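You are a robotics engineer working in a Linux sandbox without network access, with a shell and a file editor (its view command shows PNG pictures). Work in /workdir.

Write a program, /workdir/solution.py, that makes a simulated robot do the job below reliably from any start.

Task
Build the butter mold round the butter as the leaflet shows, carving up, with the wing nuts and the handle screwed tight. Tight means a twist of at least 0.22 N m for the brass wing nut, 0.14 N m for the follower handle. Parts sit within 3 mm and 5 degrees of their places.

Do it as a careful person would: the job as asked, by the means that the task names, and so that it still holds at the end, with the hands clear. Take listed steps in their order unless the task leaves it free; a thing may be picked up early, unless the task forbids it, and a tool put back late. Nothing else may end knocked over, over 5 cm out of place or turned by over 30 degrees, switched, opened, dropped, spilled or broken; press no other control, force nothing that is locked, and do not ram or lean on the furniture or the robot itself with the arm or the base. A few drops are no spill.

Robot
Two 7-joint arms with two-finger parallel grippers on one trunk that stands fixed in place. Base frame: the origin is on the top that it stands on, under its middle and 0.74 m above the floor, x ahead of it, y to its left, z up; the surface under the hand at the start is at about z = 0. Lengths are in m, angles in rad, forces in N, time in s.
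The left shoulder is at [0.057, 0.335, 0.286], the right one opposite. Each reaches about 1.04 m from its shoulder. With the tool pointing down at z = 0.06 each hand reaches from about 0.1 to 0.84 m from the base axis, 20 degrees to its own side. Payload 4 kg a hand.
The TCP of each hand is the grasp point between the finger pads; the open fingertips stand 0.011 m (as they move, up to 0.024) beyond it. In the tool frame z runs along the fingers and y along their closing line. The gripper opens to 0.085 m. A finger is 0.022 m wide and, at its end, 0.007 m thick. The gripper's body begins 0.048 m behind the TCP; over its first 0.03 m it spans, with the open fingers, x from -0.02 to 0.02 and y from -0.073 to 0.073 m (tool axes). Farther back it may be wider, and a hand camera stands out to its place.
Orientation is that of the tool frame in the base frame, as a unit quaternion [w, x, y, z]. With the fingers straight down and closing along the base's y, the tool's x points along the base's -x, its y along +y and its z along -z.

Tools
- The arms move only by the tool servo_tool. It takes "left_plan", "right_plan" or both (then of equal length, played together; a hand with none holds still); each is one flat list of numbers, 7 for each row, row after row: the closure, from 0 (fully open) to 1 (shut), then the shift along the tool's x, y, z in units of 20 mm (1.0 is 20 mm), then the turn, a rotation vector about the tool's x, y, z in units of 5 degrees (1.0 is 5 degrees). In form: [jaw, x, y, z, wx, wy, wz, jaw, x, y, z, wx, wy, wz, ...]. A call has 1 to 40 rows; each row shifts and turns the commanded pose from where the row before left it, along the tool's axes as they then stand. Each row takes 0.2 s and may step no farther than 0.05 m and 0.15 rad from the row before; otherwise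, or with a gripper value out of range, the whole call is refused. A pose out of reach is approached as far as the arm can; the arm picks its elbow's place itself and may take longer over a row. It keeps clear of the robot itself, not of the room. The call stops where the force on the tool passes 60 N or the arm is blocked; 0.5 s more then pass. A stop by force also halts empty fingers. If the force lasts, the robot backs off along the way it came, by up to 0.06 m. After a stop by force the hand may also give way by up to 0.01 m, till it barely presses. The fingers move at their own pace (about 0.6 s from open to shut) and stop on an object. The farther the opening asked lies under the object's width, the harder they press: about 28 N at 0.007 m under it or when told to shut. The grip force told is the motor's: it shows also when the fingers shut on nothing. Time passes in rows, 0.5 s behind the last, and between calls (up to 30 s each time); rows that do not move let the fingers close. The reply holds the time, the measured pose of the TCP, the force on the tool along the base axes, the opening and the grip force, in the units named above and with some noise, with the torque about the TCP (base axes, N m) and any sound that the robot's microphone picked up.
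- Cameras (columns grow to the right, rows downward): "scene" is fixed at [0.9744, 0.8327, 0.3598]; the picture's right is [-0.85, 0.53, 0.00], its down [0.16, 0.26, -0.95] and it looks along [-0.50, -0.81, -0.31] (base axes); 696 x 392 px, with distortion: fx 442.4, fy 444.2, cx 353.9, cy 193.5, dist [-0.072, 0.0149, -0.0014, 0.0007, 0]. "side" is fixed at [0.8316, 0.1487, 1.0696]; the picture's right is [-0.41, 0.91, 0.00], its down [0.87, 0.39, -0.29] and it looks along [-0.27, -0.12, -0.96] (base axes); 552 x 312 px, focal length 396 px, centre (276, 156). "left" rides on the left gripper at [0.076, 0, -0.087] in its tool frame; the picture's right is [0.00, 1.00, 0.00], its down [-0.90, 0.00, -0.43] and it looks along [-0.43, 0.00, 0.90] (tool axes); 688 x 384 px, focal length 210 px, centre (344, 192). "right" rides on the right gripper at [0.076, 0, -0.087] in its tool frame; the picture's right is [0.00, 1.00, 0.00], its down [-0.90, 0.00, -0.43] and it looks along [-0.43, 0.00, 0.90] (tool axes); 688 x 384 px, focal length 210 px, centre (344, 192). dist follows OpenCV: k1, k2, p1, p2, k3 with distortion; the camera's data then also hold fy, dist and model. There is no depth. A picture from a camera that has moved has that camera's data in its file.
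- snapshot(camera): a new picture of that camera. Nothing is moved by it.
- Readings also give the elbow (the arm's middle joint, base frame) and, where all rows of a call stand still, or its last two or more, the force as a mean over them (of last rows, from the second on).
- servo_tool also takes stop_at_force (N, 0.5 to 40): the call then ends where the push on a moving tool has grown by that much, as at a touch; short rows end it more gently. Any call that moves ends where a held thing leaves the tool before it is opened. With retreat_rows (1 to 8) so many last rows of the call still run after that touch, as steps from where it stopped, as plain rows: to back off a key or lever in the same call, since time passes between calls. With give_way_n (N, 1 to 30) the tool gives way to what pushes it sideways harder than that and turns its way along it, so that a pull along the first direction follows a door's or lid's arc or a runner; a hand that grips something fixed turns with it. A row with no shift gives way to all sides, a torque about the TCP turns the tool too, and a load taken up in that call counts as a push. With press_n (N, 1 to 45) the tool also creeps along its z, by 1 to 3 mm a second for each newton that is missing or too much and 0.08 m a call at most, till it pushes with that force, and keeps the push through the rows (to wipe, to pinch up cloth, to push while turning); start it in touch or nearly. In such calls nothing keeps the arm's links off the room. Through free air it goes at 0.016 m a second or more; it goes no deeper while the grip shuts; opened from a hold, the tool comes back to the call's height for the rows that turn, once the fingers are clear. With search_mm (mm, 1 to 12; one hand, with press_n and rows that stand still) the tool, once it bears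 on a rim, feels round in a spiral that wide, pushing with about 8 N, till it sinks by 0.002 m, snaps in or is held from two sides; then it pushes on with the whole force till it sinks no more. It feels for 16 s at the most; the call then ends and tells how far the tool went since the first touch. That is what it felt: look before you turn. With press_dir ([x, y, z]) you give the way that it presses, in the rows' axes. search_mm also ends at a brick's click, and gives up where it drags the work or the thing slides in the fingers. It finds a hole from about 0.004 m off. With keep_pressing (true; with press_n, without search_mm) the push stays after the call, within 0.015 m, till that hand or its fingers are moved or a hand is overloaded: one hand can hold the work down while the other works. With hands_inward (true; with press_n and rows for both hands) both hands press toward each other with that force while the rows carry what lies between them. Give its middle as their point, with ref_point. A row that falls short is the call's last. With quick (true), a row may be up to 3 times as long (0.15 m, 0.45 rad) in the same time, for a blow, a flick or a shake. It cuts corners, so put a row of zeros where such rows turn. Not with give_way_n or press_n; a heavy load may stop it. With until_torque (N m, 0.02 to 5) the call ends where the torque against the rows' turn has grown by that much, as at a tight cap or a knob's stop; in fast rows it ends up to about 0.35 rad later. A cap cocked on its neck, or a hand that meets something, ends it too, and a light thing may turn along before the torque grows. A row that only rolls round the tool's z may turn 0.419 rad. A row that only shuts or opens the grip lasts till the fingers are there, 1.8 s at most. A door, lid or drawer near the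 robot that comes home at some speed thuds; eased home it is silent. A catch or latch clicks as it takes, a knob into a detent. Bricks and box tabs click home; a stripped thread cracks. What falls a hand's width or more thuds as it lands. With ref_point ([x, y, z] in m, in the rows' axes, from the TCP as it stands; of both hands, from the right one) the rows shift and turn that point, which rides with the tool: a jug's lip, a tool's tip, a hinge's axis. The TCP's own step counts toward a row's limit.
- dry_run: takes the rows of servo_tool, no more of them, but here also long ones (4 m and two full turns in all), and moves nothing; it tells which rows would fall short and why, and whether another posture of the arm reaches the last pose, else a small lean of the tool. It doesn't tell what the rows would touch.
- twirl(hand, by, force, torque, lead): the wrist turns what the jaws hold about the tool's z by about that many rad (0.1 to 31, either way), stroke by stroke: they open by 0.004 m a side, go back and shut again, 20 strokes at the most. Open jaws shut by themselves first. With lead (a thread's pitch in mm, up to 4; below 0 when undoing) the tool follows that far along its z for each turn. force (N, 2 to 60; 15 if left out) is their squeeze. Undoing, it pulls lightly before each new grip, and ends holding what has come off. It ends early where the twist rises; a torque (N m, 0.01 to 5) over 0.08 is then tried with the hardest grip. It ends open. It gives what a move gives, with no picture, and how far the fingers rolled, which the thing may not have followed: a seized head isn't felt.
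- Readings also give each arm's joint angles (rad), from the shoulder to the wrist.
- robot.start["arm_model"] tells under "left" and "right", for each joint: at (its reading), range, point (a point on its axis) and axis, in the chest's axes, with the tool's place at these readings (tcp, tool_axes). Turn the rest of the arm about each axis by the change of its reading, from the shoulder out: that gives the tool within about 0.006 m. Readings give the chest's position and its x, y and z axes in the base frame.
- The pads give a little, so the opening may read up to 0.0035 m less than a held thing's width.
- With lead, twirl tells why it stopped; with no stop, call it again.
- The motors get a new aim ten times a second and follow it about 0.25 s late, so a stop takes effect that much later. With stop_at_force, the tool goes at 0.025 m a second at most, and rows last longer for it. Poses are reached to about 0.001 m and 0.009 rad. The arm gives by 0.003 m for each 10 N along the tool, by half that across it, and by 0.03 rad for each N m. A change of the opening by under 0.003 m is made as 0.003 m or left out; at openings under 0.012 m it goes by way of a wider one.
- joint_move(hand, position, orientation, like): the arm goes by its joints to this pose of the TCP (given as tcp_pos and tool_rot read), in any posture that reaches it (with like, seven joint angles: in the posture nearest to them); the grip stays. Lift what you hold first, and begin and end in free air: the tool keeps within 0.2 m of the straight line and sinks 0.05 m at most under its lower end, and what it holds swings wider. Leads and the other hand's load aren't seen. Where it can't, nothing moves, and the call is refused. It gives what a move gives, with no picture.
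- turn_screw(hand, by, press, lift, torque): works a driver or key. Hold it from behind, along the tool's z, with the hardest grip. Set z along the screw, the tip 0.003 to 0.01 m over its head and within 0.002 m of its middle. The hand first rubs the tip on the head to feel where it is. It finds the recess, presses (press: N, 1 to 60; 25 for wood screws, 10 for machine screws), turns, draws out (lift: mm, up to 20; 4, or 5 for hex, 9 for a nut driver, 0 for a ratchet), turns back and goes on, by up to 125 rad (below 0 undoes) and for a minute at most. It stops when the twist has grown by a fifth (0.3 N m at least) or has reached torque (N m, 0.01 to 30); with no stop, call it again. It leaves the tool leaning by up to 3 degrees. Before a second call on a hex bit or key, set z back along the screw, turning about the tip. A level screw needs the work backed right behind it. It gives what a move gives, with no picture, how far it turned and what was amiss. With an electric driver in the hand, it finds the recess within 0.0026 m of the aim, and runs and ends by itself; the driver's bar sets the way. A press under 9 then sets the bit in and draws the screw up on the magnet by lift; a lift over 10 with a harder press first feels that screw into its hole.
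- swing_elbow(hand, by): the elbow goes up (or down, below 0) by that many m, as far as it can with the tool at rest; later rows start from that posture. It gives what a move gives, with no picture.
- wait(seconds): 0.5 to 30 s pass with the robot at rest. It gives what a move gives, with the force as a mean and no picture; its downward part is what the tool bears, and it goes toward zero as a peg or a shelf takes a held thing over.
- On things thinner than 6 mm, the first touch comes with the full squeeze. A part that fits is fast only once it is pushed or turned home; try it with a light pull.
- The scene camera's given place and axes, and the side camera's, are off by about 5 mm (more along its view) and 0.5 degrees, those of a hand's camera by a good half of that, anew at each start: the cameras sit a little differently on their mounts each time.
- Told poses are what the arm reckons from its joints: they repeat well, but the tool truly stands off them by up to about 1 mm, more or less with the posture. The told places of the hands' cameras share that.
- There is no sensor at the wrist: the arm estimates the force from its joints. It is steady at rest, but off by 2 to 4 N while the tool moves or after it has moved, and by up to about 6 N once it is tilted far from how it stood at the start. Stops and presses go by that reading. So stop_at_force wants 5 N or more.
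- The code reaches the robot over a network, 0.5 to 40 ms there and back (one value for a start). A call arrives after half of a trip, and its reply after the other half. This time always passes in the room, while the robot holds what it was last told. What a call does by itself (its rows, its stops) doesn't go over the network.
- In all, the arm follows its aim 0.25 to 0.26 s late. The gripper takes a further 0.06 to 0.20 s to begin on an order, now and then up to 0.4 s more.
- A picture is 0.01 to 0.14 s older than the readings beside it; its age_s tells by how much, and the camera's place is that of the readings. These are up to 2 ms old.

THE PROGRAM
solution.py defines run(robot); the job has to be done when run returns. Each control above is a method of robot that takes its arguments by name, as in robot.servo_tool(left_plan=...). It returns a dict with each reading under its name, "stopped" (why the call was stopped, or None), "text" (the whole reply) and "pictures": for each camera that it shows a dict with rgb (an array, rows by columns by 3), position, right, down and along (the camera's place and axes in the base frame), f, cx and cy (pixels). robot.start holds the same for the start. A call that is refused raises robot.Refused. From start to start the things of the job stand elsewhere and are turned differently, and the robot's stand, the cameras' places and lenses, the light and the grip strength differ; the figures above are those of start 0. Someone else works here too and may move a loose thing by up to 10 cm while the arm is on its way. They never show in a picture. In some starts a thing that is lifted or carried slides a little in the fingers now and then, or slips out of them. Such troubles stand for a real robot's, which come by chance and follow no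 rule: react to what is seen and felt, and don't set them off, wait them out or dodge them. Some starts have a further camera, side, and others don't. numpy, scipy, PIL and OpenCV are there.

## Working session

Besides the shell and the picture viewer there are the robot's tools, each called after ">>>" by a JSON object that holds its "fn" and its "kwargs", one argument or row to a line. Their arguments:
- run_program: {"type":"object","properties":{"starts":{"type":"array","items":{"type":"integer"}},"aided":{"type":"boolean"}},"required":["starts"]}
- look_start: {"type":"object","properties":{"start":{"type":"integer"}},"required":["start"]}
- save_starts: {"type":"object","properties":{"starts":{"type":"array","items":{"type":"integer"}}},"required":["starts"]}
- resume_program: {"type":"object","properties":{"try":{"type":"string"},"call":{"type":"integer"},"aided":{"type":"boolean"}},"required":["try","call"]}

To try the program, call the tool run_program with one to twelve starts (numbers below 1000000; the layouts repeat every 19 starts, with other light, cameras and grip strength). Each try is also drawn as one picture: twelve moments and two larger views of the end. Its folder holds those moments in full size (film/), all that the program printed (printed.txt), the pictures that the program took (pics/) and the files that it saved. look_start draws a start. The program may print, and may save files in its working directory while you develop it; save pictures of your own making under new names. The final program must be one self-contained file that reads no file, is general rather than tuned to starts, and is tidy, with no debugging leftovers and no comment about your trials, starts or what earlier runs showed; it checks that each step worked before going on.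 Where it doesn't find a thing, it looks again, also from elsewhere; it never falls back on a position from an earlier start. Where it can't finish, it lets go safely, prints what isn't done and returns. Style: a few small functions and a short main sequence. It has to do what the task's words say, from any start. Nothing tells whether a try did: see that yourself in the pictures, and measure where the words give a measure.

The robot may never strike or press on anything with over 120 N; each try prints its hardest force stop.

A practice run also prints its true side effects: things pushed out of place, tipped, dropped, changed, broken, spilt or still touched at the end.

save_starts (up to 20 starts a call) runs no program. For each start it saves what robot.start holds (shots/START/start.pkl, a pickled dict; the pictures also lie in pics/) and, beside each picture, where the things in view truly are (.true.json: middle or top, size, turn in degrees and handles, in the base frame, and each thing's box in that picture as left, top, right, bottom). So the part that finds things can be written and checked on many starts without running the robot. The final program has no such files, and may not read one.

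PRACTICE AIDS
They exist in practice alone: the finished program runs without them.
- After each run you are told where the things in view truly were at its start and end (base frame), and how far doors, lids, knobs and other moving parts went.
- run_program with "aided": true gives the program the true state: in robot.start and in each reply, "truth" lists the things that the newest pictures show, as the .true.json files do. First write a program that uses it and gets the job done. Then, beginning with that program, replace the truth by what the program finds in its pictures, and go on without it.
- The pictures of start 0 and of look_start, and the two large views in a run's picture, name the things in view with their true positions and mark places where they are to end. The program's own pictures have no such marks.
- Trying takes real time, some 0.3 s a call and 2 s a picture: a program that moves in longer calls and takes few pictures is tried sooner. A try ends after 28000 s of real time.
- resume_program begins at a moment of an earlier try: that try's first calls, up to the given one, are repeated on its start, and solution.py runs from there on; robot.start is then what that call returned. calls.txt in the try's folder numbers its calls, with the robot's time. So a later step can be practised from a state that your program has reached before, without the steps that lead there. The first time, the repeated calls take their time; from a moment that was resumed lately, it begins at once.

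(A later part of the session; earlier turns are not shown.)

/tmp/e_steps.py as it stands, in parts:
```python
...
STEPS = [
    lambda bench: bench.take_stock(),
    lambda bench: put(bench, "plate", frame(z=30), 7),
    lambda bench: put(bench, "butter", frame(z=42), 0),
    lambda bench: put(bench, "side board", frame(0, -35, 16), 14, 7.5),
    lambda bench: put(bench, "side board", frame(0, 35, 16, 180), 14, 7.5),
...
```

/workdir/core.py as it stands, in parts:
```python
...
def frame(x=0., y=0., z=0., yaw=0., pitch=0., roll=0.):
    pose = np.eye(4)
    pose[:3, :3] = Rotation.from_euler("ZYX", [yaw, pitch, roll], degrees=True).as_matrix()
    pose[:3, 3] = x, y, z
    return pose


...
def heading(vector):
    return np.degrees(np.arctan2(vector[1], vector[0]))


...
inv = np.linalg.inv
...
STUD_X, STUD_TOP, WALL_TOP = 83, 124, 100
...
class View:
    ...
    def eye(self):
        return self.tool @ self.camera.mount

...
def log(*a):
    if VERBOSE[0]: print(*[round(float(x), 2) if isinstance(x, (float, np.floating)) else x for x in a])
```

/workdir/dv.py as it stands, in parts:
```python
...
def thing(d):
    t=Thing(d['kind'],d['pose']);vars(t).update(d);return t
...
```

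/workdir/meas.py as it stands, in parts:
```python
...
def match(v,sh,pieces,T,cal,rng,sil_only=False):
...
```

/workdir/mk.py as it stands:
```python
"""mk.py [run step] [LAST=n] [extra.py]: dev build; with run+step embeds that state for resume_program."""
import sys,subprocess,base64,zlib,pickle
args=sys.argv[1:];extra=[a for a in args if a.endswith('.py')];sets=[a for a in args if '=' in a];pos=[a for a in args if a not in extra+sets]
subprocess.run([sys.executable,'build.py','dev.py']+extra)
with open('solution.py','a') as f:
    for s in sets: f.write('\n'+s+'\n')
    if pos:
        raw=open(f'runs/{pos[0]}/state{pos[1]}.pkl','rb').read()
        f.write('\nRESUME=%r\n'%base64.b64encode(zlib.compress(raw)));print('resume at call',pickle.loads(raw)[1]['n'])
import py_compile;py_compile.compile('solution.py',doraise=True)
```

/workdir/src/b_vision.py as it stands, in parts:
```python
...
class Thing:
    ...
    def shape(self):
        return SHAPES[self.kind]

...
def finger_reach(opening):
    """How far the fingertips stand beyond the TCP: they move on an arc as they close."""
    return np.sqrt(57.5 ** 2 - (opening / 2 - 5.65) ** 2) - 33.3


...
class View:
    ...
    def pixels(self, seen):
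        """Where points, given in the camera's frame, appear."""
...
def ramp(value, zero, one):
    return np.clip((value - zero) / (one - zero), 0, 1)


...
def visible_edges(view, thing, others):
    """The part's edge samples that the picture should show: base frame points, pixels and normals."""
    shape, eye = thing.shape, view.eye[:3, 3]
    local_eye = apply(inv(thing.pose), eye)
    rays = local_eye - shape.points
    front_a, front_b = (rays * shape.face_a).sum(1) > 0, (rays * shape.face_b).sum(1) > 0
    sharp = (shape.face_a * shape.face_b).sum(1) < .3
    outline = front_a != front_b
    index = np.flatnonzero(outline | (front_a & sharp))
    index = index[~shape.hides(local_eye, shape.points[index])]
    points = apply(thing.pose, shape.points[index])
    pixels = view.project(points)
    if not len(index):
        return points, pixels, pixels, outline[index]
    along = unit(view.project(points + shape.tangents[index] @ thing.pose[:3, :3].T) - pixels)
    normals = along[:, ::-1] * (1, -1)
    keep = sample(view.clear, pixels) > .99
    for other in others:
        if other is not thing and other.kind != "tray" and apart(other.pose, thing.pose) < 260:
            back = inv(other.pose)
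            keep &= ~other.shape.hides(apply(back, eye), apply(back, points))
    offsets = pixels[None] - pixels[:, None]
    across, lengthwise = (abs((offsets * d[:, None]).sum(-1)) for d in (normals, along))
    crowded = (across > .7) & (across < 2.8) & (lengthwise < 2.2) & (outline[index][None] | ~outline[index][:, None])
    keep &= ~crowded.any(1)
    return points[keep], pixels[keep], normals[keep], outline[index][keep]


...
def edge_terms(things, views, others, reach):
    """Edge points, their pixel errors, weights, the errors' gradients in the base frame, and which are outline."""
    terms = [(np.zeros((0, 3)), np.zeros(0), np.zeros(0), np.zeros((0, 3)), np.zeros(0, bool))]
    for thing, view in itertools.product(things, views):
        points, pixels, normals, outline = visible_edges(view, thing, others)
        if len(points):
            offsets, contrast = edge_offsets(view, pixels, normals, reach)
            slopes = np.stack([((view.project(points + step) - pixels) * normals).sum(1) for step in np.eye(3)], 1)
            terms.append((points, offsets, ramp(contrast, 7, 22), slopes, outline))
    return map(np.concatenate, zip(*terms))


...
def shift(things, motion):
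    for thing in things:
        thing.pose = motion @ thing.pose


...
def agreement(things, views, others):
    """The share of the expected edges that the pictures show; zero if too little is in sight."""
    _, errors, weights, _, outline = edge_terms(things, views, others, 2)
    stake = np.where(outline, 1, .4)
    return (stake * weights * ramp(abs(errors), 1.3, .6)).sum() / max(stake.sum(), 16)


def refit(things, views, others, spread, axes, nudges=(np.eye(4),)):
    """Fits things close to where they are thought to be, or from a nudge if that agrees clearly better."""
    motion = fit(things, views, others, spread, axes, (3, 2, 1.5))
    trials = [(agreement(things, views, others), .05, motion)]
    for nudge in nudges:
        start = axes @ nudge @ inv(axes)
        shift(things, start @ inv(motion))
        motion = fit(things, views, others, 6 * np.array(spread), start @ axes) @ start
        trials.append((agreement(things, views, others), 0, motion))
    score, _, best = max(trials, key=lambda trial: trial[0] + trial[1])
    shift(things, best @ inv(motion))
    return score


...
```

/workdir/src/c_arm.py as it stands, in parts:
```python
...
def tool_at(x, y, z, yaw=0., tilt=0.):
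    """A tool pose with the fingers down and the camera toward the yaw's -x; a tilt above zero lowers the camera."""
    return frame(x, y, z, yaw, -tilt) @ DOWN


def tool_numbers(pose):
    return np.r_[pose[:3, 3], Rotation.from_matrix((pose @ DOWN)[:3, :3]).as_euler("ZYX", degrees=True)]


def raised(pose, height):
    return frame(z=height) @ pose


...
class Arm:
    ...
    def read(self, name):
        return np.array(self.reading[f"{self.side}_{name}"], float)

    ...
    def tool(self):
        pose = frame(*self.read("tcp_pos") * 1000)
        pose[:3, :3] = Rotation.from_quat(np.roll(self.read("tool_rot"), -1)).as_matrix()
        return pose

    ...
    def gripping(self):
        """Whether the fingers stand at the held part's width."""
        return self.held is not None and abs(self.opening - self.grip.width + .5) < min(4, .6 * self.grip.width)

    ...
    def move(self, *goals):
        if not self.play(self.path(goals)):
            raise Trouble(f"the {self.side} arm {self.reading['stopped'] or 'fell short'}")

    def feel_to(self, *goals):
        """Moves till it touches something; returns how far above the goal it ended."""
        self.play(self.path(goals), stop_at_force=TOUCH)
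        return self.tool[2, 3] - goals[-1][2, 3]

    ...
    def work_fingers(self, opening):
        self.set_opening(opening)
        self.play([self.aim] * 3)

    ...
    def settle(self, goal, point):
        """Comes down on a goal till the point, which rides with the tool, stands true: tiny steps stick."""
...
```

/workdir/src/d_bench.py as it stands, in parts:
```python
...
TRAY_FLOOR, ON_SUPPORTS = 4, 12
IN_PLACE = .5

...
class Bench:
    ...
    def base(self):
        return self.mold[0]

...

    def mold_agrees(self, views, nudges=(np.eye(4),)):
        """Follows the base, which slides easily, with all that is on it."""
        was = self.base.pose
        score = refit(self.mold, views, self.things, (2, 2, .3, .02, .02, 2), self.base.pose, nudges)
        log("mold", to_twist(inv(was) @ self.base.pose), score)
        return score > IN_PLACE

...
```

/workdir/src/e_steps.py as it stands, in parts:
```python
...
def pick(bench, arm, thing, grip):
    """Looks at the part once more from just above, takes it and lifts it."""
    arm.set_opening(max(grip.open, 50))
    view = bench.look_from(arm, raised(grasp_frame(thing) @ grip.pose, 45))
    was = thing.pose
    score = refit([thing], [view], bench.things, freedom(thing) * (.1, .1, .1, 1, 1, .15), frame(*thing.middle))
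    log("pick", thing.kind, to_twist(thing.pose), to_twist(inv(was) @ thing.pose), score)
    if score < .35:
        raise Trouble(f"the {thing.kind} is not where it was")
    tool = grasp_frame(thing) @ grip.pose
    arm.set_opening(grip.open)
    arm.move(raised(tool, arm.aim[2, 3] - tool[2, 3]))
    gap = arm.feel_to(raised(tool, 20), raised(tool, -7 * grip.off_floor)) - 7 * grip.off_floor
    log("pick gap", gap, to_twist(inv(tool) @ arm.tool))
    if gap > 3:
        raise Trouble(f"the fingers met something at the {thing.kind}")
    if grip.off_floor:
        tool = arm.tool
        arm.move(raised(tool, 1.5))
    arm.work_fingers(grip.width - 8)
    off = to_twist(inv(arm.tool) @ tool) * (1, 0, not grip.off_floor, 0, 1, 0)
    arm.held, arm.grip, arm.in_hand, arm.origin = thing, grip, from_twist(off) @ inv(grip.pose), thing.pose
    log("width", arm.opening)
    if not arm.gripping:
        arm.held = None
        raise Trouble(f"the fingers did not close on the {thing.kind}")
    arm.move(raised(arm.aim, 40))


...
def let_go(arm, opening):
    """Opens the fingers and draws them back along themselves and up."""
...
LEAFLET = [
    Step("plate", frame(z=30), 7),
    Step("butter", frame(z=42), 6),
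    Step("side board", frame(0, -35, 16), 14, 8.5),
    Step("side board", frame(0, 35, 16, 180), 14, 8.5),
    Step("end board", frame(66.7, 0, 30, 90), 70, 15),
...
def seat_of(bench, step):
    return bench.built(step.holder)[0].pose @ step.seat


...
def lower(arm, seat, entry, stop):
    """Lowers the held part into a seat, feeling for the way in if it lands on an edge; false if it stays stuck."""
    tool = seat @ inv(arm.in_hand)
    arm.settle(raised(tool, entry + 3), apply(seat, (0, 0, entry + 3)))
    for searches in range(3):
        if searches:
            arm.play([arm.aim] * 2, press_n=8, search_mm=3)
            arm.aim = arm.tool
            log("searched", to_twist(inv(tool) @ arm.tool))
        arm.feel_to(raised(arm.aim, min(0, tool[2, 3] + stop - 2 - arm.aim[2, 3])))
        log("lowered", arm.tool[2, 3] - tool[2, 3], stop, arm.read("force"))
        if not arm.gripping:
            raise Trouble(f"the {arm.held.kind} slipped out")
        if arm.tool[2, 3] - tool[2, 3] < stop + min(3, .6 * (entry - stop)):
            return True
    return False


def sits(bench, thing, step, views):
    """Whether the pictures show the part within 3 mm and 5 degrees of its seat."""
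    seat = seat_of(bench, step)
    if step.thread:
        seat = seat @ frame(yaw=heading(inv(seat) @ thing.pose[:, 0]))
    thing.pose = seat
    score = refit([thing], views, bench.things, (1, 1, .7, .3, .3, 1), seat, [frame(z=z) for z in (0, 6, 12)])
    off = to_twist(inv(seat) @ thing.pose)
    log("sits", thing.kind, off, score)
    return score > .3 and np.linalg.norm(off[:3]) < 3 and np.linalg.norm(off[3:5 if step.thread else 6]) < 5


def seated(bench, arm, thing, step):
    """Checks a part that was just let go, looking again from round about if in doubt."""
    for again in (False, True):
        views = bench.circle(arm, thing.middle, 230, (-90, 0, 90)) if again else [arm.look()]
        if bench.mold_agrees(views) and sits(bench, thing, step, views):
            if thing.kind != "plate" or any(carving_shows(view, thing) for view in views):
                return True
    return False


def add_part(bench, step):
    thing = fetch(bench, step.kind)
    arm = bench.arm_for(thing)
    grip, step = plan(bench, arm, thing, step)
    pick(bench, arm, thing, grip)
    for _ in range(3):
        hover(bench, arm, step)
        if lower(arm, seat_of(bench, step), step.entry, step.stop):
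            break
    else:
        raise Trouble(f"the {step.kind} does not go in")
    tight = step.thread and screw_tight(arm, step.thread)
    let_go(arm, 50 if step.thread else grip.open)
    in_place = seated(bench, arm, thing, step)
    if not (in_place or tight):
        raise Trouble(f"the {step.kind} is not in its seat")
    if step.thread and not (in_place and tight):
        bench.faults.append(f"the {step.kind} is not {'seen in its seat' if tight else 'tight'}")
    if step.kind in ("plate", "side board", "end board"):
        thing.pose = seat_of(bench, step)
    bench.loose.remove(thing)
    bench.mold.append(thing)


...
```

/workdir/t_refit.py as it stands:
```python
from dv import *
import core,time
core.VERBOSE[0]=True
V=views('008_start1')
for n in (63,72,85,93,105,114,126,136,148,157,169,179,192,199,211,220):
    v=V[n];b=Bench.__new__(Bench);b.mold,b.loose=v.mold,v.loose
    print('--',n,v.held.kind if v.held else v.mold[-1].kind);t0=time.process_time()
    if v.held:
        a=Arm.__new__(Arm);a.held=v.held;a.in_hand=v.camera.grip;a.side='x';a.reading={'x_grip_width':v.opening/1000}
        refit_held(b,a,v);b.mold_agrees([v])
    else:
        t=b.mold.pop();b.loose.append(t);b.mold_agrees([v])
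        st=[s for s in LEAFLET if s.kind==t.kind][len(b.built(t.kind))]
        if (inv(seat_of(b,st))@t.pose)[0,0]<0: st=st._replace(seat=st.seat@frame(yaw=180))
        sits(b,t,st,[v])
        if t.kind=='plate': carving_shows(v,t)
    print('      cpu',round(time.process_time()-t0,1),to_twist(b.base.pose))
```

View /workdir/v/a.png

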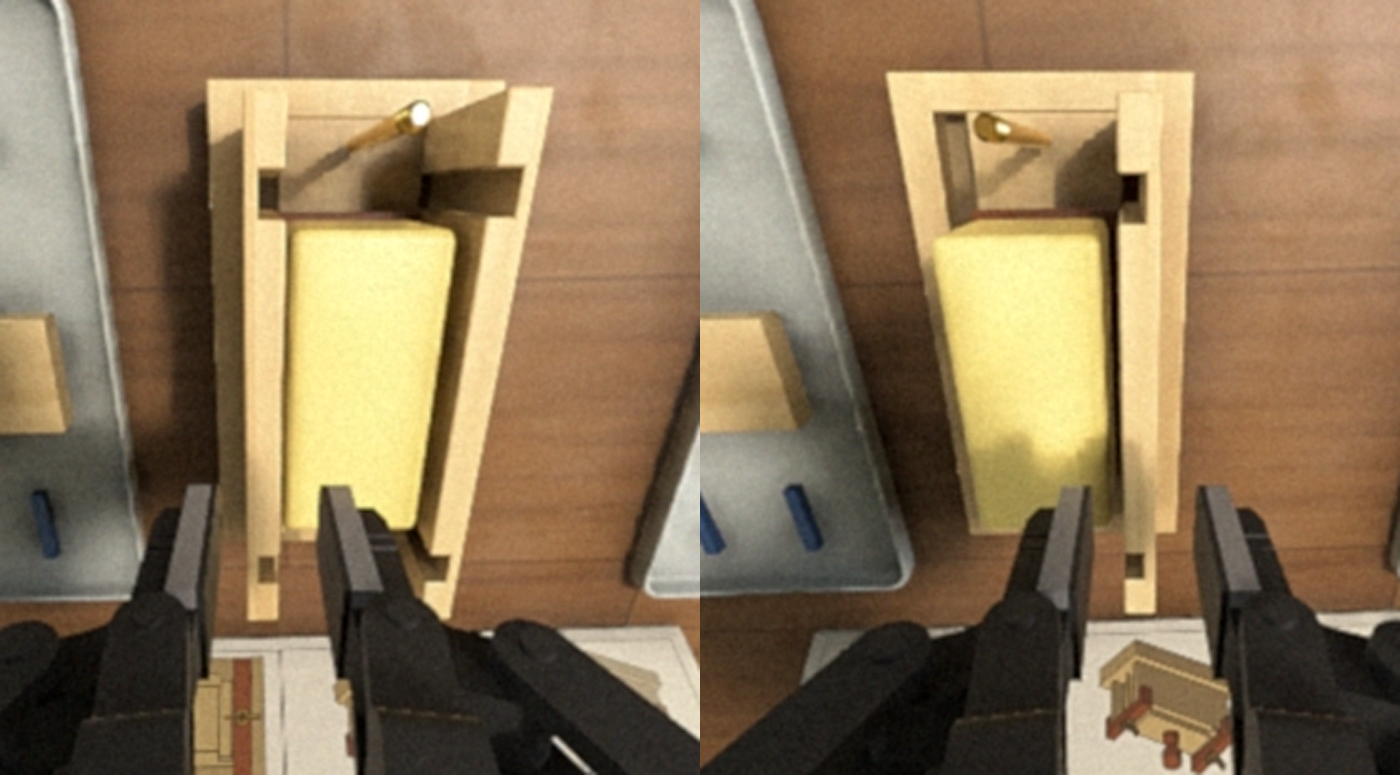

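```bash
cd /workdir && python - <<'E'
p='src/b_vision.py';s=open(p).read()
s=s.replace('''    """The part's edge samples that the picture should show: base frame points, pixels and normals."""''','''    """The part's edge samples that the picture should show: points, pixels, normals and their stakes in a score."""''')
s=s.replace("        return points, pixels, pixels, outline[index]\n","        return points, pixels, pixels, index\n")
s=s.replace('''    return points[keep], pixels[keep], normals[keep], outline[index][keep]
''','''    direction = abs(shape.tangents[index[keep]]).argmax(1)
    rarity = np.sqrt(keep.sum() / 2 / np.maximum(np.bincount(direction)[direction], 8))
    return points[keep], pixels[keep], normals[keep], np.where(outline[index[keep]], 1, .4) * rarity
''')
s=s.replace("and which are outline","and their stakes").replace("np.zeros(0, bool))]","np.zeros(0))]").replace("points, pixels, normals, outline = visible_edges","points, pixels, normals, stakes = visible_edges").replace("ramp(contrast, 7, 22), slopes, outline))","ramp(contrast, 7, 22), slopes, stakes))")
s=s.replace('''    _, errors, weights, _, outline = edge_terms(things, views, others, 2)
    stake = np.where(outline, 1, .4)
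    return (stake * weights * ramp(abs(errors), 1.3, .6)).sum() / max(stake.sum(), 16)''','''    _, errors, weights, _, stakes = edge_terms(things, views, others, 2)
    return (stakes * weights * ramp(abs(errors), 1.3, .6)).sum() / max(stakes.sum(), 16)''')
s=s.replace("trials = [(agreement(things, views, others), .05, motion)]","trials = [(agreement(things, views, others), .08, motion)]")
s=s.replace('''    score, _, best = max(trials''','''    log("      trials", np.array([trial[0] for trial in trials]))
    score, _, best = max(trials''')
open(p,'w').write(s)

p='src/d_bench.py';s=open(p).read()
s=s.replace('''        was = self.base.pose
        score = refit(self.mold''','''        was = self.base.pose
        shift(self.mold, frame(*was[:2, 3], 0, heading(was[:, 0])) @ inv(was))
        score = refit(self.mold''').replace("IN_PLACE = .5","IN_PLACE = .45")
open(p,'w').write(s)

p='src/e_steps.py';s=open(p).read()
s=s.replace("    arm.work_fingers(grip.width - 8)\n","    arm.work_fingers(grip.width - (2.5 if thing.kind == \"butter\" else 8))\n")
s=s.replace('log("width", arm.opening)','log("width", arm.opening, arm.read("finger_force"))')
s=s.replace('''    tool = seat @ inv(arm.in_hand)
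    arm.settle(''','''    tool = seat @ inv(arm.in_hand)
    bottom = min(tool[2, 3], (seat @ arm.grip.pose)[2, 3]) + stop - 2
    arm.settle(''').replace("min(0, tool[2, 3] + stop - 2 - arm.aim[2, 3])","min(0, bottom - arm.aim[2, 3])")
s=s.replace("(1, 1, .7, .3, .3, 1), seat, [frame(z=z) for z in (0, 6, 12)])","(1, 1, .15, .1, .1, 1), seat)")
s=s.replace('''def seated(''','''def pressed_home(bench, arm, step):
    """Presses on a board that has slid the last of its way by itself; true if its top is where it belongs."""
    opening = arm.grip.width / 4
    x, y, _, yaw = tool_numbers(seat_of(bench, step) @ arm.grip.pose)[:4]
    top = tool_at(x, y, WALL_TOP + finger_reach(opening), yaw)
    arm.work_fingers(opening)
    gap = arm.feel_to(raised(top, 15), raised(top, -4)) - 4
    log("pressed", gap)
    arm.move(raised(arm.aim, 10))
    let_go(arm, 50)
    return gap < 2.5


def seated(''')
s=s.replace("    in_place = seated(bench, arm, thing, step)\n","    in_place = (\"board\" not in step.kind or pressed_home(bench, arm, step)) and seated(bench, arm, thing, step)\n")
open(p,'w').write(s)

p='src/c_arm.py';s=open(p).read()
s=s.replace('''        """Whether the fingers stand at the held part's width."""
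        return self.held is not None and abs(self.opening - self.grip.width + .5) < min(4, .6 * self.grip.width)''','''        """Whether the fingers press at about the held part's width."""
        return bool(self.held and self.read("finger_force") > 2.5 and abs(self.opening - self.grip.width) < min(5, .6 * self.grip.width))''')
open(p,'w').write(s)
E
sed -i "s/a.reading={'x_grip_width':v.opening\/1000}/a.reading={'x_grip_width':v.opening\/1000}/; /print('      cpu'/d" t_refit.py
python mk.py && python t_refit.py | cut -c1-110 | paste -sd' ' | sed 's/-- /\n/g; s/  */ /g'
```

```text
1365 lines

63 plate trials [0.92 0.93 0.68 0.76 0.68 0.93] held [-0.22 0.16 0.08 -0. 0.14 0.03] 0.92 56.0 trials [0.94 0.93] mold [-0.28 0.44 0.28 0. 0.02 0.24] 0.94 
72 plate trials [0.96 0.96] mold [ 0.49 -0.6 -0. -0.01 0.02 -0.22] 0.96 trials [0.99 0.99] sits plate [ 0.48 -0.53 0.03 -0. -0. 0.19] 0.99 carving 0.64 
85 butter trials [0.38 0.67 0.76 0.73 0.4 0.7 ] held [-0.58 0.48 5.36 0. -1.45 -0.14] 0.76 48.6 trials [0.89 0.9 ] mold [-0.42 0.4 -0.19 0. 0.03 -0.13] 0.89 
93 butter trials [0.92 0.93] mold [ 0.15 0.08 0.06 -0.01 0.04 0.05] 0.92 trials [0.84 0.92] sits butter [ 1.28 1.81 -0.83 -0.14 -0.53 0.47] 0.92 
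105 side board trials [0.65 0.66 0.67 0.64 0.67 0.58] held [ 0.04 0.01 -0.38 0. -0.05 -0.05] 0.65 11.9 trials [0.88 0.88] mold [-0.02 -0.13 -0.19 -0.02 0.05 0.03] 0.88 
114 side board trials [0.84 0.84] mold [ 0.21 -0.29 -0.48 -0.02 0.06 0. ] 0.84 trials [0.8 0.79] sits side board [0.53 0.18 0.01 0.01 0. 0.29] 0.8 
126 side board trials [0.66 0.67 0.69 0.7 0.51 0.46] held [-0.15 -0.01 0.47 -0. 0.03 -0.04] 0.66 11.9 trials [0.81 0.82] mold [-0.2 0.63 -0.6 -0.02 0.08 -0.18] 0.81 
136 side board trials [0.79 0.8 ] mold [ 0.21 -0.51 -0.66 -0.02 0.08 -0.13] 0.79 trials [0.62 0.55] sits side board [-0.53 0.2 0.01 0. -0.01 0.4 ] 0.62 
148 end board trials [0.4 0.57 0.44 0.46 0.37 0.7 ] held [-1.29 -1.05 1.06 0.18 -4.73 -0.44] 0.7 64.8 trials [0.71 0.69] mold [ 0.3 -0.21 -0.74 -0.02 0.08 0.05] 0.71 
157 end board trials [0.71 0.69] mold [-0.12 -0.24 -1.02 -0.02 0.08 -0.16] 0.71 trials [0.77 0.78] sits end board [ 0.1 -0.36 -0.01 0.02 0. -0.03] 0.77 
169 end board trials [0.46 0.45 0.39 0.31 0.34 0.78] held [-0.63 1.28 0.31 -0.21 -4.87 0.28] 0.78 64.8 trials [0.69 0.69] mold [-1.18 0.39 -0.78 -0.02 0.07 -0.25] 0.69 
179 end board trials [0.39 0.42] mold [ 0.56 -0.17 -1.28 -0.03 0.07 -0.15] 0.39 trials [0.08 0.38] sits end board [-3.51 -4.57 -0.09 0.03 -0.05 2.16] 0.38 
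192 yoke trials [0.52 0.75 0.76 0.76 0.75 0.7 ] held [-0.01 0.25 4.51 0.02 -0.38 -0.08] 0.76 17.8 trials [0.45 0.47] mold [-0.09 0.16 -0.33 -0.02 0.07 0.05] 0.45 
199 yoke trials [0.74 0.74] mold [-0.21 -0.11 0.08 -0.02 0.07 -0.11] 0.74 trials [0.89 0.89] sits yoke [-0.08 0.47 -0.01 -0. -0. 0.21] 0.89 
211 yoke trials [0.78 0.76 0.8 0.84 0.53 0.84] held [-0.01 0.11 0.25 0. 0.05 -0.02] 0.78 17.8 trials [0.65 0.65] mold [-0.27 0.05 0.49 -0.01 0.08 0.11] 0.65 
220 yoke trials [0.71 0.69] mold [ 0.37 0.07 0.21 -0.02 0.08 -0.08] 0.71 trials [0.83 0.82] sits yoke [-0.38 0.62 -0.01 -0. -0. 0.47] 0.83
```

```bash
cd /workdir && python - <<'E'
p='src/d_bench.py';s=open(p).read()
s=s.replace("    def mold_agrees(self, views, nudges=(np.eye(4),)):","    def mold_agrees(self, views, nudges=DRAGS):").replace("IN_PLACE = .45","IN_PLACE = .45\nDRAGS = [frame(x, y) for x, y in [(5, 0), (-5, 0), (0, 3), (0, -3)]]")
open(p,'w').write(s)
E
python mk.py
```

```text
1366 lines
```

>>> {"fn": "run_program", "kwargs": {
  "starts": [9,18]
}}

```text
start 9: the program ran to its end; ended at 568 s after 297 calls; force stops 0; side effects: none; picture: runs/017_start9/film.png
truly, at the start (base frame, m): mold base middle [0.498, -0.028, 0.062], turned -7.0 degrees; carved plate middle [0.435, 0.225, 0.018], turned 90.0 degrees; butter block middle [0.655, -0.262, 0.03], turned 105.0 degrees; side board middle [0.454, -0.286, 0.046], turned 88.0 degrees; end board middle [0.567, -0.35, 0.039], turned 88.0 degrees; yoke middle [0.632, 0.438, 0.018], turned 25.0 degrees; side board middle [0.509, -0.288, 0.046], turned 88.0 degrees; end board middle [0.57, -0.23, 0.039], turned 88.0 degrees; yoke middle [0.481, 0.365, 0.02], turned -97.0 degrees; follower board middle [0.53,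 0.225, 0.025], turned 90.0 degrees; brass wing nut middle [0.63, 0.195, 0.014], turned 90.0 degrees; brass wing nut middle [0.564, 0.435, 0.008], turned 164.0 degrees; follower handle middle [0.594, 0.281, 0.019], turned -61.0 degrees; butter mold leaflet middle [0.23, -0.049, 0.133], turned 90.0 degrees; enamel tray middle [0.535, 0.28, 0.008], turned 90.0 degrees; enamel tray middle [0.564, -0.289, 0.01], turned 88.0 degrees
truly, at the end (base frame, m): mold base middle [0.498, -0.028, 0.062], turned -7.0 degrees; carved plate middle [0.499, -0.028, 0.036], turned 173.0 degrees; butter block middle [0.499, -0.028, 0.068], turned 173.0 degrees; side board middle [0.453, -0.286, 0.046], turned 88.0 degrees; end board middle [0.566, -0.349, 0.039], turned 89.0 degrees; yoke middle [0.632, 0.438, 0.018], turned 25.0 degrees; side board middle [0.491, 0.008, 0.065], turned -7.0 degrees; end board middle [0.569, -0.229, 0.039], turned 88.0 degrees; yoke middle [0.481, 0.365, 0.02], turned -97.0 degrees; follower board middle [0.53, 0.225, 0.025], turned 90.0 degrees; brass wing nut middle [0.63, 0.195, 0.014], turned 90.0 degrees; brass wing nut middle [0.564, 0.435, 0.008], turned 164.0 degrees; follower handle middle [0.598, 0.283, 0.019], turned 7.0 degrees; enamel tray middle [0.562, -0.289, 0.01], turned 89.0 degrees; enamel tray middle [0.535, 0.28, 0.008], turned 90.0 degrees; yellow t-shirt middle [0.213, -0.486, 0.034], its own corners (two of the hem, then the upper outer ends) [[0.213, -0.417, 0.002], [0.213, -0.474, 0.001], [0.12, -0.515, 0.001], [0.295, -0.427, 0.005]], the middle of its top edge [0.208, -0.577, 0.002], 21% lying open
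Setback: the side board is not in its seat.
Setback: the side board is not in its seat.
Setback: the side board is not in its seat.
Setback: the way to the side board's seat is not clear.
Setback: the way to the side board's seat is not clear.
FAILED Trouble('the side board could not be added')
[]

start 18: the program ran to its end; ended at 961 s after 592 calls; force stops 0; side effects: none; picture: runs/017_start18/film.png
truly, at the start (base frame, m): mold base middle [0.426, 0.045, 0.062], turned 170.0 degrees; carved plate middle [0.385, 0.225, 0.018], turned 90.0 degrees; butter block middle [0.575, -0.359, 0.03], turned -76.0 degrees; side board middle [0.361, -0.299, 0.046], turned 93.0 degrees; end board middle [0.479, -0.352, 0.039], turned 93.0 degrees; yoke middle [0.54, 0.439, 0.018], turned 0.0 degrees; side board middle [0.416, -0.296, 0.046], turned 93.0 degrees; end board middle [0.473, -0.233, 0.039], turned 93.0 degrees; yoke middle [0.595, 0.449, 0.018], turned 167.0 degrees; follower board middle [0.48, 0.225, 0.025], turned 90.0 degrees; brass wing nut middle [0.58, 0.195, 0.014], turned 90.0 degrees; brass wing nut middle [0.375, 0.399, 0.012], turned -23.0 degrees; follower handle middle [0.438, 0.393, 0.019], turned -6.0 degrees; enamel tray middle [0.485, 0.28, 0.008], turned 90.0 degrees; enamel tray middle [0.471, -0.293, 0.01], turned 93.0 degrees; butter mold leaflet middle [0.185, -0.024, 0.133], turned 91.0 degrees
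truly, at the end (base frame, m): mold base middle [0.316, -0.02, 0.062], turned 70.0 degrees; carved plate middle [0.316, -0.02, 0.036], turned 70.0 degrees; butter block middle [0.315, -0.022, 0.068], turned -113.0 degrees; side board middle [0.284, -0.008, 0.058], turned -110.0 degrees; end board middle [0.289, -0.081, 0.065], turned -20.0 degrees; yoke middle [0.345, 0.058, 0.1], turned -110.0 degrees; side board middle [0.349, -0.032, 0.058], turned 70.0 degrees; end board middle [0.342, 0.041, 0.065], turned -19.0 degrees; yoke middle [0.288, -0.097, 0.1], turned -110.0 degrees; follower board middle [0.479, 0.225, 0.025], turned 90.0 degrees; brass wing nut middle [0.345, 0.058, 0.126], turned 56.0 degrees; brass wing nut middle [0.375, 0.398, 0.011], turned -22.0 degrees; follower handle middle [0.436, 0.398, 0.019], turned 63.0 degrees; enamel tray middle [0.471, -0.293, 0.01], turned 93.0 degrees; enamel tray middle [0.483, 0.28, 0.008], turned 90.0 degrees; yellow t-shirt middle [0.163, -0.487, 0.034], its own corners (two of the hem, then the upper outer ends) [[0.163, -0.417, 0.002], [0.163, -0.474, 0.001], [0.069, -0.515, 0.001], [0.245, -0.427, 0.005]], the middle of its top edge [0.158, -0.578, 0.002], 21% lying open
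Setback: the fingers met something at the wing nut.
Setback: the fingers met something at the wing nut.
Setback: the fingers met something at the wing nut.
Setback: the fingers met something at the wing nut.
Setback: the fingers met something at the wing nut.
FAILED Trouble('the wing nut could not be added')
['the wing nut is not seen in its seat']
```

```bash
cd /workdir; cat > lg.py <<'E'
import sys,re
run=sys.argv[1];a=int(sys.argv[2]) if len(sys.argv)>2 else 0;b=int(sys.argv[3]) if len(sys.argv)>3 else 1e9
skip=sys.argv[4].split(',') if len(sys.argv)>4 else ['trials']
for l in open(f'runs/{run}/log.txt'):
    m=re.match(r'(\d+) (\d+) ',l)
    if m and a<=int(m[1])<=b and not any(k in l for k in skip): print(re.sub(r' +',' ',l).replace('[ ','[').replace('np.float64','').rstrip()[:190])
E
python lg.py 017_start9 0 190
```

```text
0 0 STEP 0
26 36 found base 0.54 [503.43 -30.39 60.38] 172.65 0.15
38 63 calibrated [-2.37 3.15 4.36 -0.12 -0.21 -0.05] [498.27 -28.69 0.64 0.02 0.06 172.56] [(0.9), (0.92), (0.9), (0.91)]
51 88 calibrated [-1.64 2.17 -2.13 0.11 0. 0.41] [498.26 -28.37 -1.22 -0. 0. 172.15] [(0.93), (0.97), (0.94), (0.96)]
51 88 found tray 0.61 [534.2 278.59 3.85] 179.61 0.06
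51 88 found tray 0.41 [558.51 -286.68 8.6 ] 178.42 0.08
51 88 found plate 0.75 [436.03 223.7 16.68] 89.64 0.02
51 88 found butter 0.62 [654.44 -263.99 30.72] 105.41 0.04
51 88 found side board 0.7 [508.22 -289.12 45.98] 88.24 0.09
51 88 found side board 0.66 [453.27 -287.6 45.89] 88.14 0.3
51 88 found end board 0.71 [566.39 -349.94 40.77] 88.66 0.04
51 88 found end board 0.58 [570.17 -229.2 41.46] 89.38 0.07
51 88 found yoke 0.62 [482.99 362.28 19.55] 172.09 2.04
51 88 found yoke 0.56 [632.3 432.74 21.71] 115.55 1.19
51 88 found follower 0.65 [530.96 223.21 23.48] 89.57 0.06
51 88 found handle 0.63 [594.91 280.29 17.89] -150.79 83.23
51 88 found wing nut 0.48 [302.96 -419.04 9.98] -72.98 86.55
51 88 found wing nut 0.43 [291.29 -508.04 11.37] -113.65 87.51
51 88 STEP 1
57 130 found plate 0.93 [434.33 224.91 18.59] 89.26 0.01
57 130 best 16 6.92 4
60 138 pick plate [435.06 224.56 11.57 -0.04 0.04 89.43] [-0.34 -0.73 -0.26 0. 0.04 0.17] 0.99
62 142 pick gap 0.03 [-0.01 0.41 -0.03 -0.41 -0.13 0.08]
63 144 width 55.9 39.9
67 149 held [-0.92 -0.58 0.52 -0.01 -0.3 0.54] 0.85 55.9
67 149 mold [0.34 -0.13 0.98 0. -0. 0.19] 0.82
70 156 held [0.11 0.06 -0.11 -0. 0.13 -0.01] 0.87 55.9
70 156 mold [-0.02 -0.5 -0.97 0.25 -0.01 -0.09] 0.87
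74 161 lowered 0.29 0 [-2. 0.2 0.5]
78 165 mold [-0.18 0.04 0.55 -0.25 0.01 0.02] 0.82
78 165 sits plate [-0.32 -0.09 -0.04 0. 0.03 -0.08] 0.88
78 165 carving 0.63
78 165 STEP 2
85 180 found butter 0.83 [655.36 -262.39 28.71] 104.97 0.05
85 180 best 20 8.0 0
88 188 pick butter [655.01 -262.18 1.96 -0.16 0.48 105.19] [0.3 0.26 -2.13 0.19 0.34 0.22] 1.0
90 192 pick gap -0.14 [0.42 0.67 0.15 -0.12 -0.08 0.24]
91 193 width 50.8 5.6
95 198 held [-0.19 0.13 1.17 0. 0.32 0.03] 0.7 50.8
95 198 mold [-0.59 1. 0.63 0. -0. 0.33] 0.91
98 204 held [-0.16 0.07 0.54 -0. -0.08 0.02] 0.77 50.8
98 204 mold [0.17 -0.28 -0.02 0. -0. 0.15] 0.84
102 210 lowered -3.8 0 [0.7 0. -0.9]
106 213 mold [-0.2 0.47 0.16 -0. 0. -0.05] 0.8
106 213 sits butter [-0.9 -0.11 -0.92 0.19 0.4 -0.2 ] 0.94
106 213 STEP 3
112 223 found side board 0.73 [508.71 -288.39 45.63] 88.18 0.05
112 223 best 2 8.0 0
115 231 pick side board [508.53 -288.25 3.91 0.01 0.06 88.16] [0.16 0.16 0.04 -0. 0. -0.02] 0.78
117 235 pick gap 0.29 [0.53 0.78 -0.29 -0.2 0.05 -0.06]
118 236 width 12.0 33.2
122 242 held [3.35 -0.12 7.25 0.03 -5.99 0.23] 0.57 12.0
122 242 mold [0.24 0.34 0.07 -0.01 0. -0.02] 0.9
125 249 held [-3.7 0.15 -9.67 -0.01 3.78 0.04] 0.69 12.0
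125 249 mold [-0.13 -0.53 -0. 0. 0. 0.12] 0.87
129 255 lowered 11.2 8.5 [0.4 -0.1 -1.8]
133 262 pressed 7.45
136 265 SETBACK the side board is not in its seat
143 278 found side board 0.56 [502.64 6.24 64.83] 172.2 0.19
143 278 best 2 6.41 0
146 282 pick side board [500.73 5.37 24.2 -0.3 1.75 172.21] [1.65 1.17 1.37 1.22 0.45 0.03] 0.82
148 286 pick gap 1.52 [-0.85 0.61 -1.51 -0.09 0.15 0.26]
149 288 width 12.0 30.7
153 291 held [-0.76 -0.71 9.34 0.03 -0.92 0.32] 0.8 12.0
153 291 mold [0.51 -0.5 -0.21 0. 0. -0.52] 0.91
156 298 held [0.25 0.32 -10.02 0.06 1.97 0.02] 0.78 12.0
156 298 mold [0.56 -0.08 0.05 -0. -0. 0.03] 0.93
160 304 lowered 9.83 8.5 [-2.5 0.7 2.7]
164 311 pressed 6.55
167 315 SETBACK the side board is not in its seat
173 325 found side board 0.47 [504.41 6.24 61.61] -7.99 0.94
173 325 best 2 1.45 1
176 329 pick side board [507.64 9.13 20.55 1.6 -1.22 -7.68] [2.13 3.25 0.89 1.59 -0.16 0.29] 0.82
178 333 pick gap -0.49 [0.48 -0.09 0.5 0.03 0.27 -0.23]
179 334 width 12.0 28.6
183 342 held [-3.67 -0.76 -2.75 0. 2.86 0.74] 0.48 12.0
183 342 mold [-1.09 -0.71 -0.07 0. -0. 0.13] 0.91
186 349 held [-0.61 -0.39 -2.04 0.02 -2.05 -0.29] 0.65 12.0
186 349 mold [0.04 0.84 -0.1 -0. 0. -0.13] 0.82
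190 355 lowered 9.79 8.5 [1.8 -1. 4.1]
```

View /workdir/runs/017_start18/film.png

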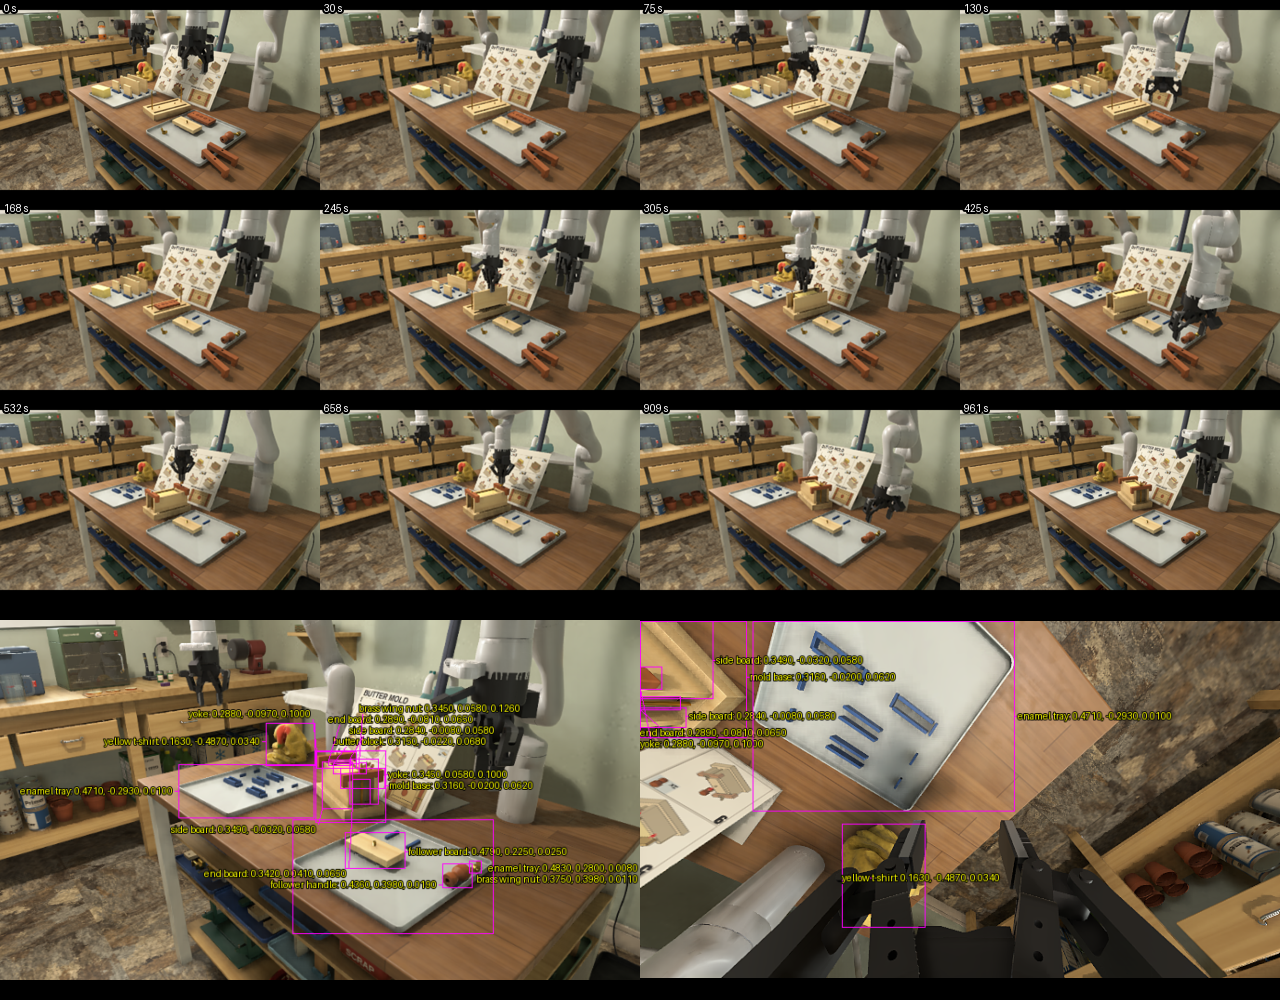

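```bash
cd /workdir && python lg.py 017_start18 50 600 trials,found,best,mold,STEP,spots,"pick "| cut -c1-150 | head -120
```

```text
51 87 calibrated [-0.42 1.67 -1.55 0.14 0.02 0.09] [426.17 45.27 0.05 0.01 -0.01 169.97] [(0.92), (0.98), (0.94), (0.97)]
63 142 width 56.0 37.4
67 148 held [-0.6 -0.12 -0.08 0. -0.05 0.03] 0.9 56.0
70 154 held [0.13 -0.04 -0.16 0. -0.09 0.03] 0.74 56.0
73 159 lowered -0.32 0 [-1.2 -0.1 0.9]
77 162 sits plate [-1.04 0.21 -0.03 -0. 0.01 -0.35] 0.89
77 162 carving 0.62
90 190 width 50.8 5.2
94 195 held [-0.61 0.05 2.28 -0. 0.27 0.02] 0.8 50.8
97 201 held [-0.14 0.07 0.74 -0. 0.2 0.01] 0.87 50.8
101 207 lowered -3.54 0 [-0.3 1. -2.5]
105 210 sits butter [-1.13 0.17 -0.91 0.04 0.5 0.22] 0.94
117 233 width 12.0 30.9
121 239 held [-0.71 -0.01 0. 0. -0.02 0.02] 0.61 12.0
124 246 held [-0.02 0.07 -0.41 0. 0.1 0.01] 0.83 12.0
128 251 lowered 7.38 8.5 [0.5 0.7 -0.5]
132 258 pressed 0.15
137 263 sits side board [-0.27 0.11 0. 0.01 0. 0.07] 0.9
149 284 width 12.0 26.8
153 290 held [-0.23 0.23 -0.16 -0. -0. 0.12] 0.82 12.0
156 297 held [-0.03 -0.1 -0.13 0. 0.19 -0.05] 0.85 12.0
160 303 lowered 6.01 8.5 [0. -0.4 -1.3]
164 310 pressed 0.05
169 314 sits side board [-0.44 0.24 0.01 -0.01 -0.01 -0.11] 0.83
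181 335 width 64.5 29.2
185 340 held [0.58 -0.02 -0.8 0. 0.17 -0. ] 0.81 64.5
188 344 held [0.26 0.01 -0.41 0. 0.06 -0. ] 0.83 64.5
190 350 lowered 13.19 15 [-1.2 -0.2 0.4]
194 357 pressed 0.25
199 362 sits end board [2.07 -0.63 0.1 0.05 0.03 0.89] 0.92
211 383 width 64.8 29.2
215 388 held [0.02 -0.01 -0.06 0. -0.26 -0. ] 0.82 64.8
218 393 held [-0.01 0.02 0.05 -0. -0.06 -0. ] 0.84 64.8
220 399 lowered 12.16 15 [-0.6 -0.7 0.2]
224 407 pressed 0.35
229 411 sits end board [-2. 0.75 -0.08 0.3 -0.1 -0.28] 0.81
242 438 width 18.0 25.1
246 443 held [-0. -0.07 0.17 -0. 0.1 0. ] 0.77 18.0
250 452 lowered 0.51 0 [-0.3 1.4 0.7]
254 455 sits yoke [-0.07 -0.58 0. 0. -0. -0.28] 0.91
266 477 width 18.0 30.1
270 485 held [-0.13 -0.14 0.07 -0. -0.05 0.01] 0.81 18.0
274 493 lowered 0.07 0 [-1.5 2.7 4. ]
278 497 sits yoke [0.05 -0.41 -0.01 0. 0. -0.31] 0.92
290 520 width 4.0 34.9
294 528 held [-0.19 -0.01 -0.12 0. -0.01 -0. ] 0.11 4.0
298 535 lowered 5.79 5.2 [0.3 1.1 0.1]
300 537 stroke 0 7.35 [-0.2 0. 0. ] [-0.3 0.8 1.2] [-0.06 -0.06 -0.26] 4.0
305 541 torque [-0.01 0.04 0. 0. ] 0.01 4.0
305 541 at 10.35 0.01
306 544 stroke 0 180 [1. 1.5 -0.3] [0.6 6.3 9.8] [0.01 -0.07 -0.05] 4.0
309 552 stroke 1 180 [0.4 0.8 -0.7] [-0.8 4.1 6.4] [-0.18 -0.28 -0.06] 4.0
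312 558 stroke 2 9.51 [-0.29 -0.4 -0.9 ] [0. 2.2 0. ] [-0.28 -0.23 -0.06] 4.0
317 562 torque [-0.14 -0.04 -0.07 -0.12] -0.09 4.0
317 562 at 12.51 -0.09
318 564 stroke 2 80.0 [-0.69 0.5 -1.2 ] [-0.6 0.9 0.3] [-0.1 -0.24 0. ] 4.0
323 569 torque [0.08 0.02 -0.01 -0.08] 0.0 4.0
323 569 at 83.0 0.0
324 571 stroke 2 180 [0.51 0.7 -1.5 ] [-0.2 3.5 5.7] [0.02 -0.34 -0.03] 4.0
327 578 stroke 3 50.35 [-0.89 0.3 -0.5 ] [-0.3 0.8 -0.2] [0.05 -0.01 -0.02] 4.0
332 582 torque [0.15 0.12 -0.01 0.01] 0.07 4.0
332 582 at 53.35 0.07
333 584 stroke 3 180 [0.41 0.6 -0.7 ] [-1.6 4.3 5.4] [0.2 -0.43 0. ] 4.0
336 590 stroke 4 15.4 [-0.39 -0.2 -0.6 ] [-2. 1. -0.3] [-0.23 -0.12 0.03] 4.0
341 595 torque [-0.01 -0.1 -0.15 -0.19] -0.11 4.0
341 595 at 18.4 -0.11
342 597 stroke 4 70.12 [-0.59 0.2 -0.7 ] [-0.2 1.4 -0.1] [-0.14 -0.11 -0.08] 4.0
347 601 torque [-0.14 -0.15 -0.13 0.05] -0.09 4.0
347 601 at 73.12 -0.09
348 603 stroke 4 180 [0.21 0.4 -1. ] [-0.6 2.3 4.6] [0.21 -0.38 -0.1 ] 4.0
351 611 stroke 5 180 [0.62 0.8 -0.9 ] [0.2 3.4 4.7] [-0.04 -0.13 0.01] 4.0
354 618 stroke 6 180 [0.62 1. -1.2 ] [-2.2 5. 5.3] [0.09 -0.34 0.08] 4.0
357 628 stroke 7 176.69 [0.72 1.31 -1.3 ] [-0.3 1.3 0. ] [-0.16 -0.2 -0.09] 4.0
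362 632 torque [0.06 -0.06 0.02 -0.03] -0.0 4.0
362 632 at 179.69 -0.0
363 633 stroke 7 180 [0.82 1.11 -1.3 ] [1.2 4.5 5.4] [-0.07 -0.28 -0.11] 4.0
366 640 stroke 8 180 [0.32 0.71 -0. ] [-2.9 5.5 8. ] [-0.02 -0.27 0.04] 4.0
369 649 stroke 9 180 [0.53 1.31 -0.8 ] [-1.8 4.9 7.8] [0.11 -0.29 0.03] 4.0
372 658 stroke 10 180 [0.63 1.31 -1.4 ] [-2.2 4.6 5.6] [-0.13 -0.36 -0.11] 4.0
375 665 stroke 11 180 [0.83 1.31 -0.8 ] [-0.8 3. 7.1] [0.09 -0.23 0.1 ] 4.0
378 671 stroke 12 6.07 [-0.06 -0.49 -0.7 ] [-0.4 2.1 1.2] [-0.21 -0.37 -0.18] 4.0
383 675 torque [0.07 0.06 0.07 0.06] 0.07 4.0
383 675 at 9.07 0.07
384 677 stroke 12 27.69 [-0.46 -0.09 -0.7 ] [0.4 1.9 0.8] [-0.22 -0.09 -0.22] 4.0
389 681 torque [0.19 0.12 0.06 0.04] 0.1 4.0
389 681 at 30.69 0.1
394 686 torque [0.18 0.27 0.33 0.17] 0.24 4.0
394 686 at 50.69 0.24
399 690 torque [0.5 0.41 0.35 0.33] 0.4 4.5
407 698 torque [0.35 0.24 0.25 0.19 0.21 0.2 0.17 0.17] 0.22 4.0
407 698 at 67.44 0.28
412 702 torque [0.61 0.47 0.46 0.41] 0.49 4.5
420 709 torque [0.28 0.15 0.27 0.26 0.17 0.17 0.27 0.24] 0.23 4.0
420 709 at 76.96 0.31
425 714 torque [0.56 0.42 0.37 0.39] 0.44 4.5
433 721 torque [0.29 0.2 0.28 0.29 0.28 0.18 0.12 0.16] 0.23 4.0
433 721 at 81.07 0.29
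438 726 torque [0.07 0.21 0.05 -0.02] 0.08 4.0
438 726 at 88.24 0.08
439 727 stroke 12 88.82 [0.44 -0.79 -1.9 ] [-0.3 -0.8 -0.2] [-0.08 -0.36 -0.34] 4.5
444 731 torque [0.17 0.16 0.12 0.08] 0.13 4.0
444 731 at 91.82 0.13
449 736 torque [0.25 0.11 -0.02 0.07] 0.1 4.0
449 736 at 111.82 0.1
454 740 torque [0.27 0.31 0.21 0.27] 0.27 4.5
454 740 at 131.82 0.27
459 745 torque [0.38 0.33 0.28 0.28] 0.32 4.0
467 752 torque [0.29 0.17 0.14 0.16 0.2 0.23 0.19 0.01] 0.17 4.0
467 752 at 143.98 0.22
472 757 torque [0.24 0.23 0.06 0. ] 0.13 4.0
472 757 at 163.37 0.13
477 761 torque [0.19 0.33 0.38 0.37] 0.32 4.5
485 769 torque [0.36 0.38 0.3 0.27 0.24 0.22 0.17 0.24] 0.27 4.0
485 769 at 183.37 0.29
490 773 torque [0.53 0.43 0.48 0.57] 0.5 4.7
498 780 torque [0.67 0.51 0.49 0.41 0.32 0.35 0.26 0.27] 0.41 4.0
498 780 at 191.79 0.44
520 824 set down at 0.0 [540. 240. 11.75 15.7 119.27 119.27] [545.44 260.28 26.61 75. 0. 0. ] (array([352.7 , 289.77, 582.24]), (96.33540636235479), (
525 835 SETBACK the fingers met something at the wing nut
536 854 set down at 0.0 [560. 260. 11.75 15.7 119.27 119.27] [565.44 280.28 26.61 75. 0. 0. ] (array([362.02, 302.17, 574.31]), (92.56368745690578), (
```

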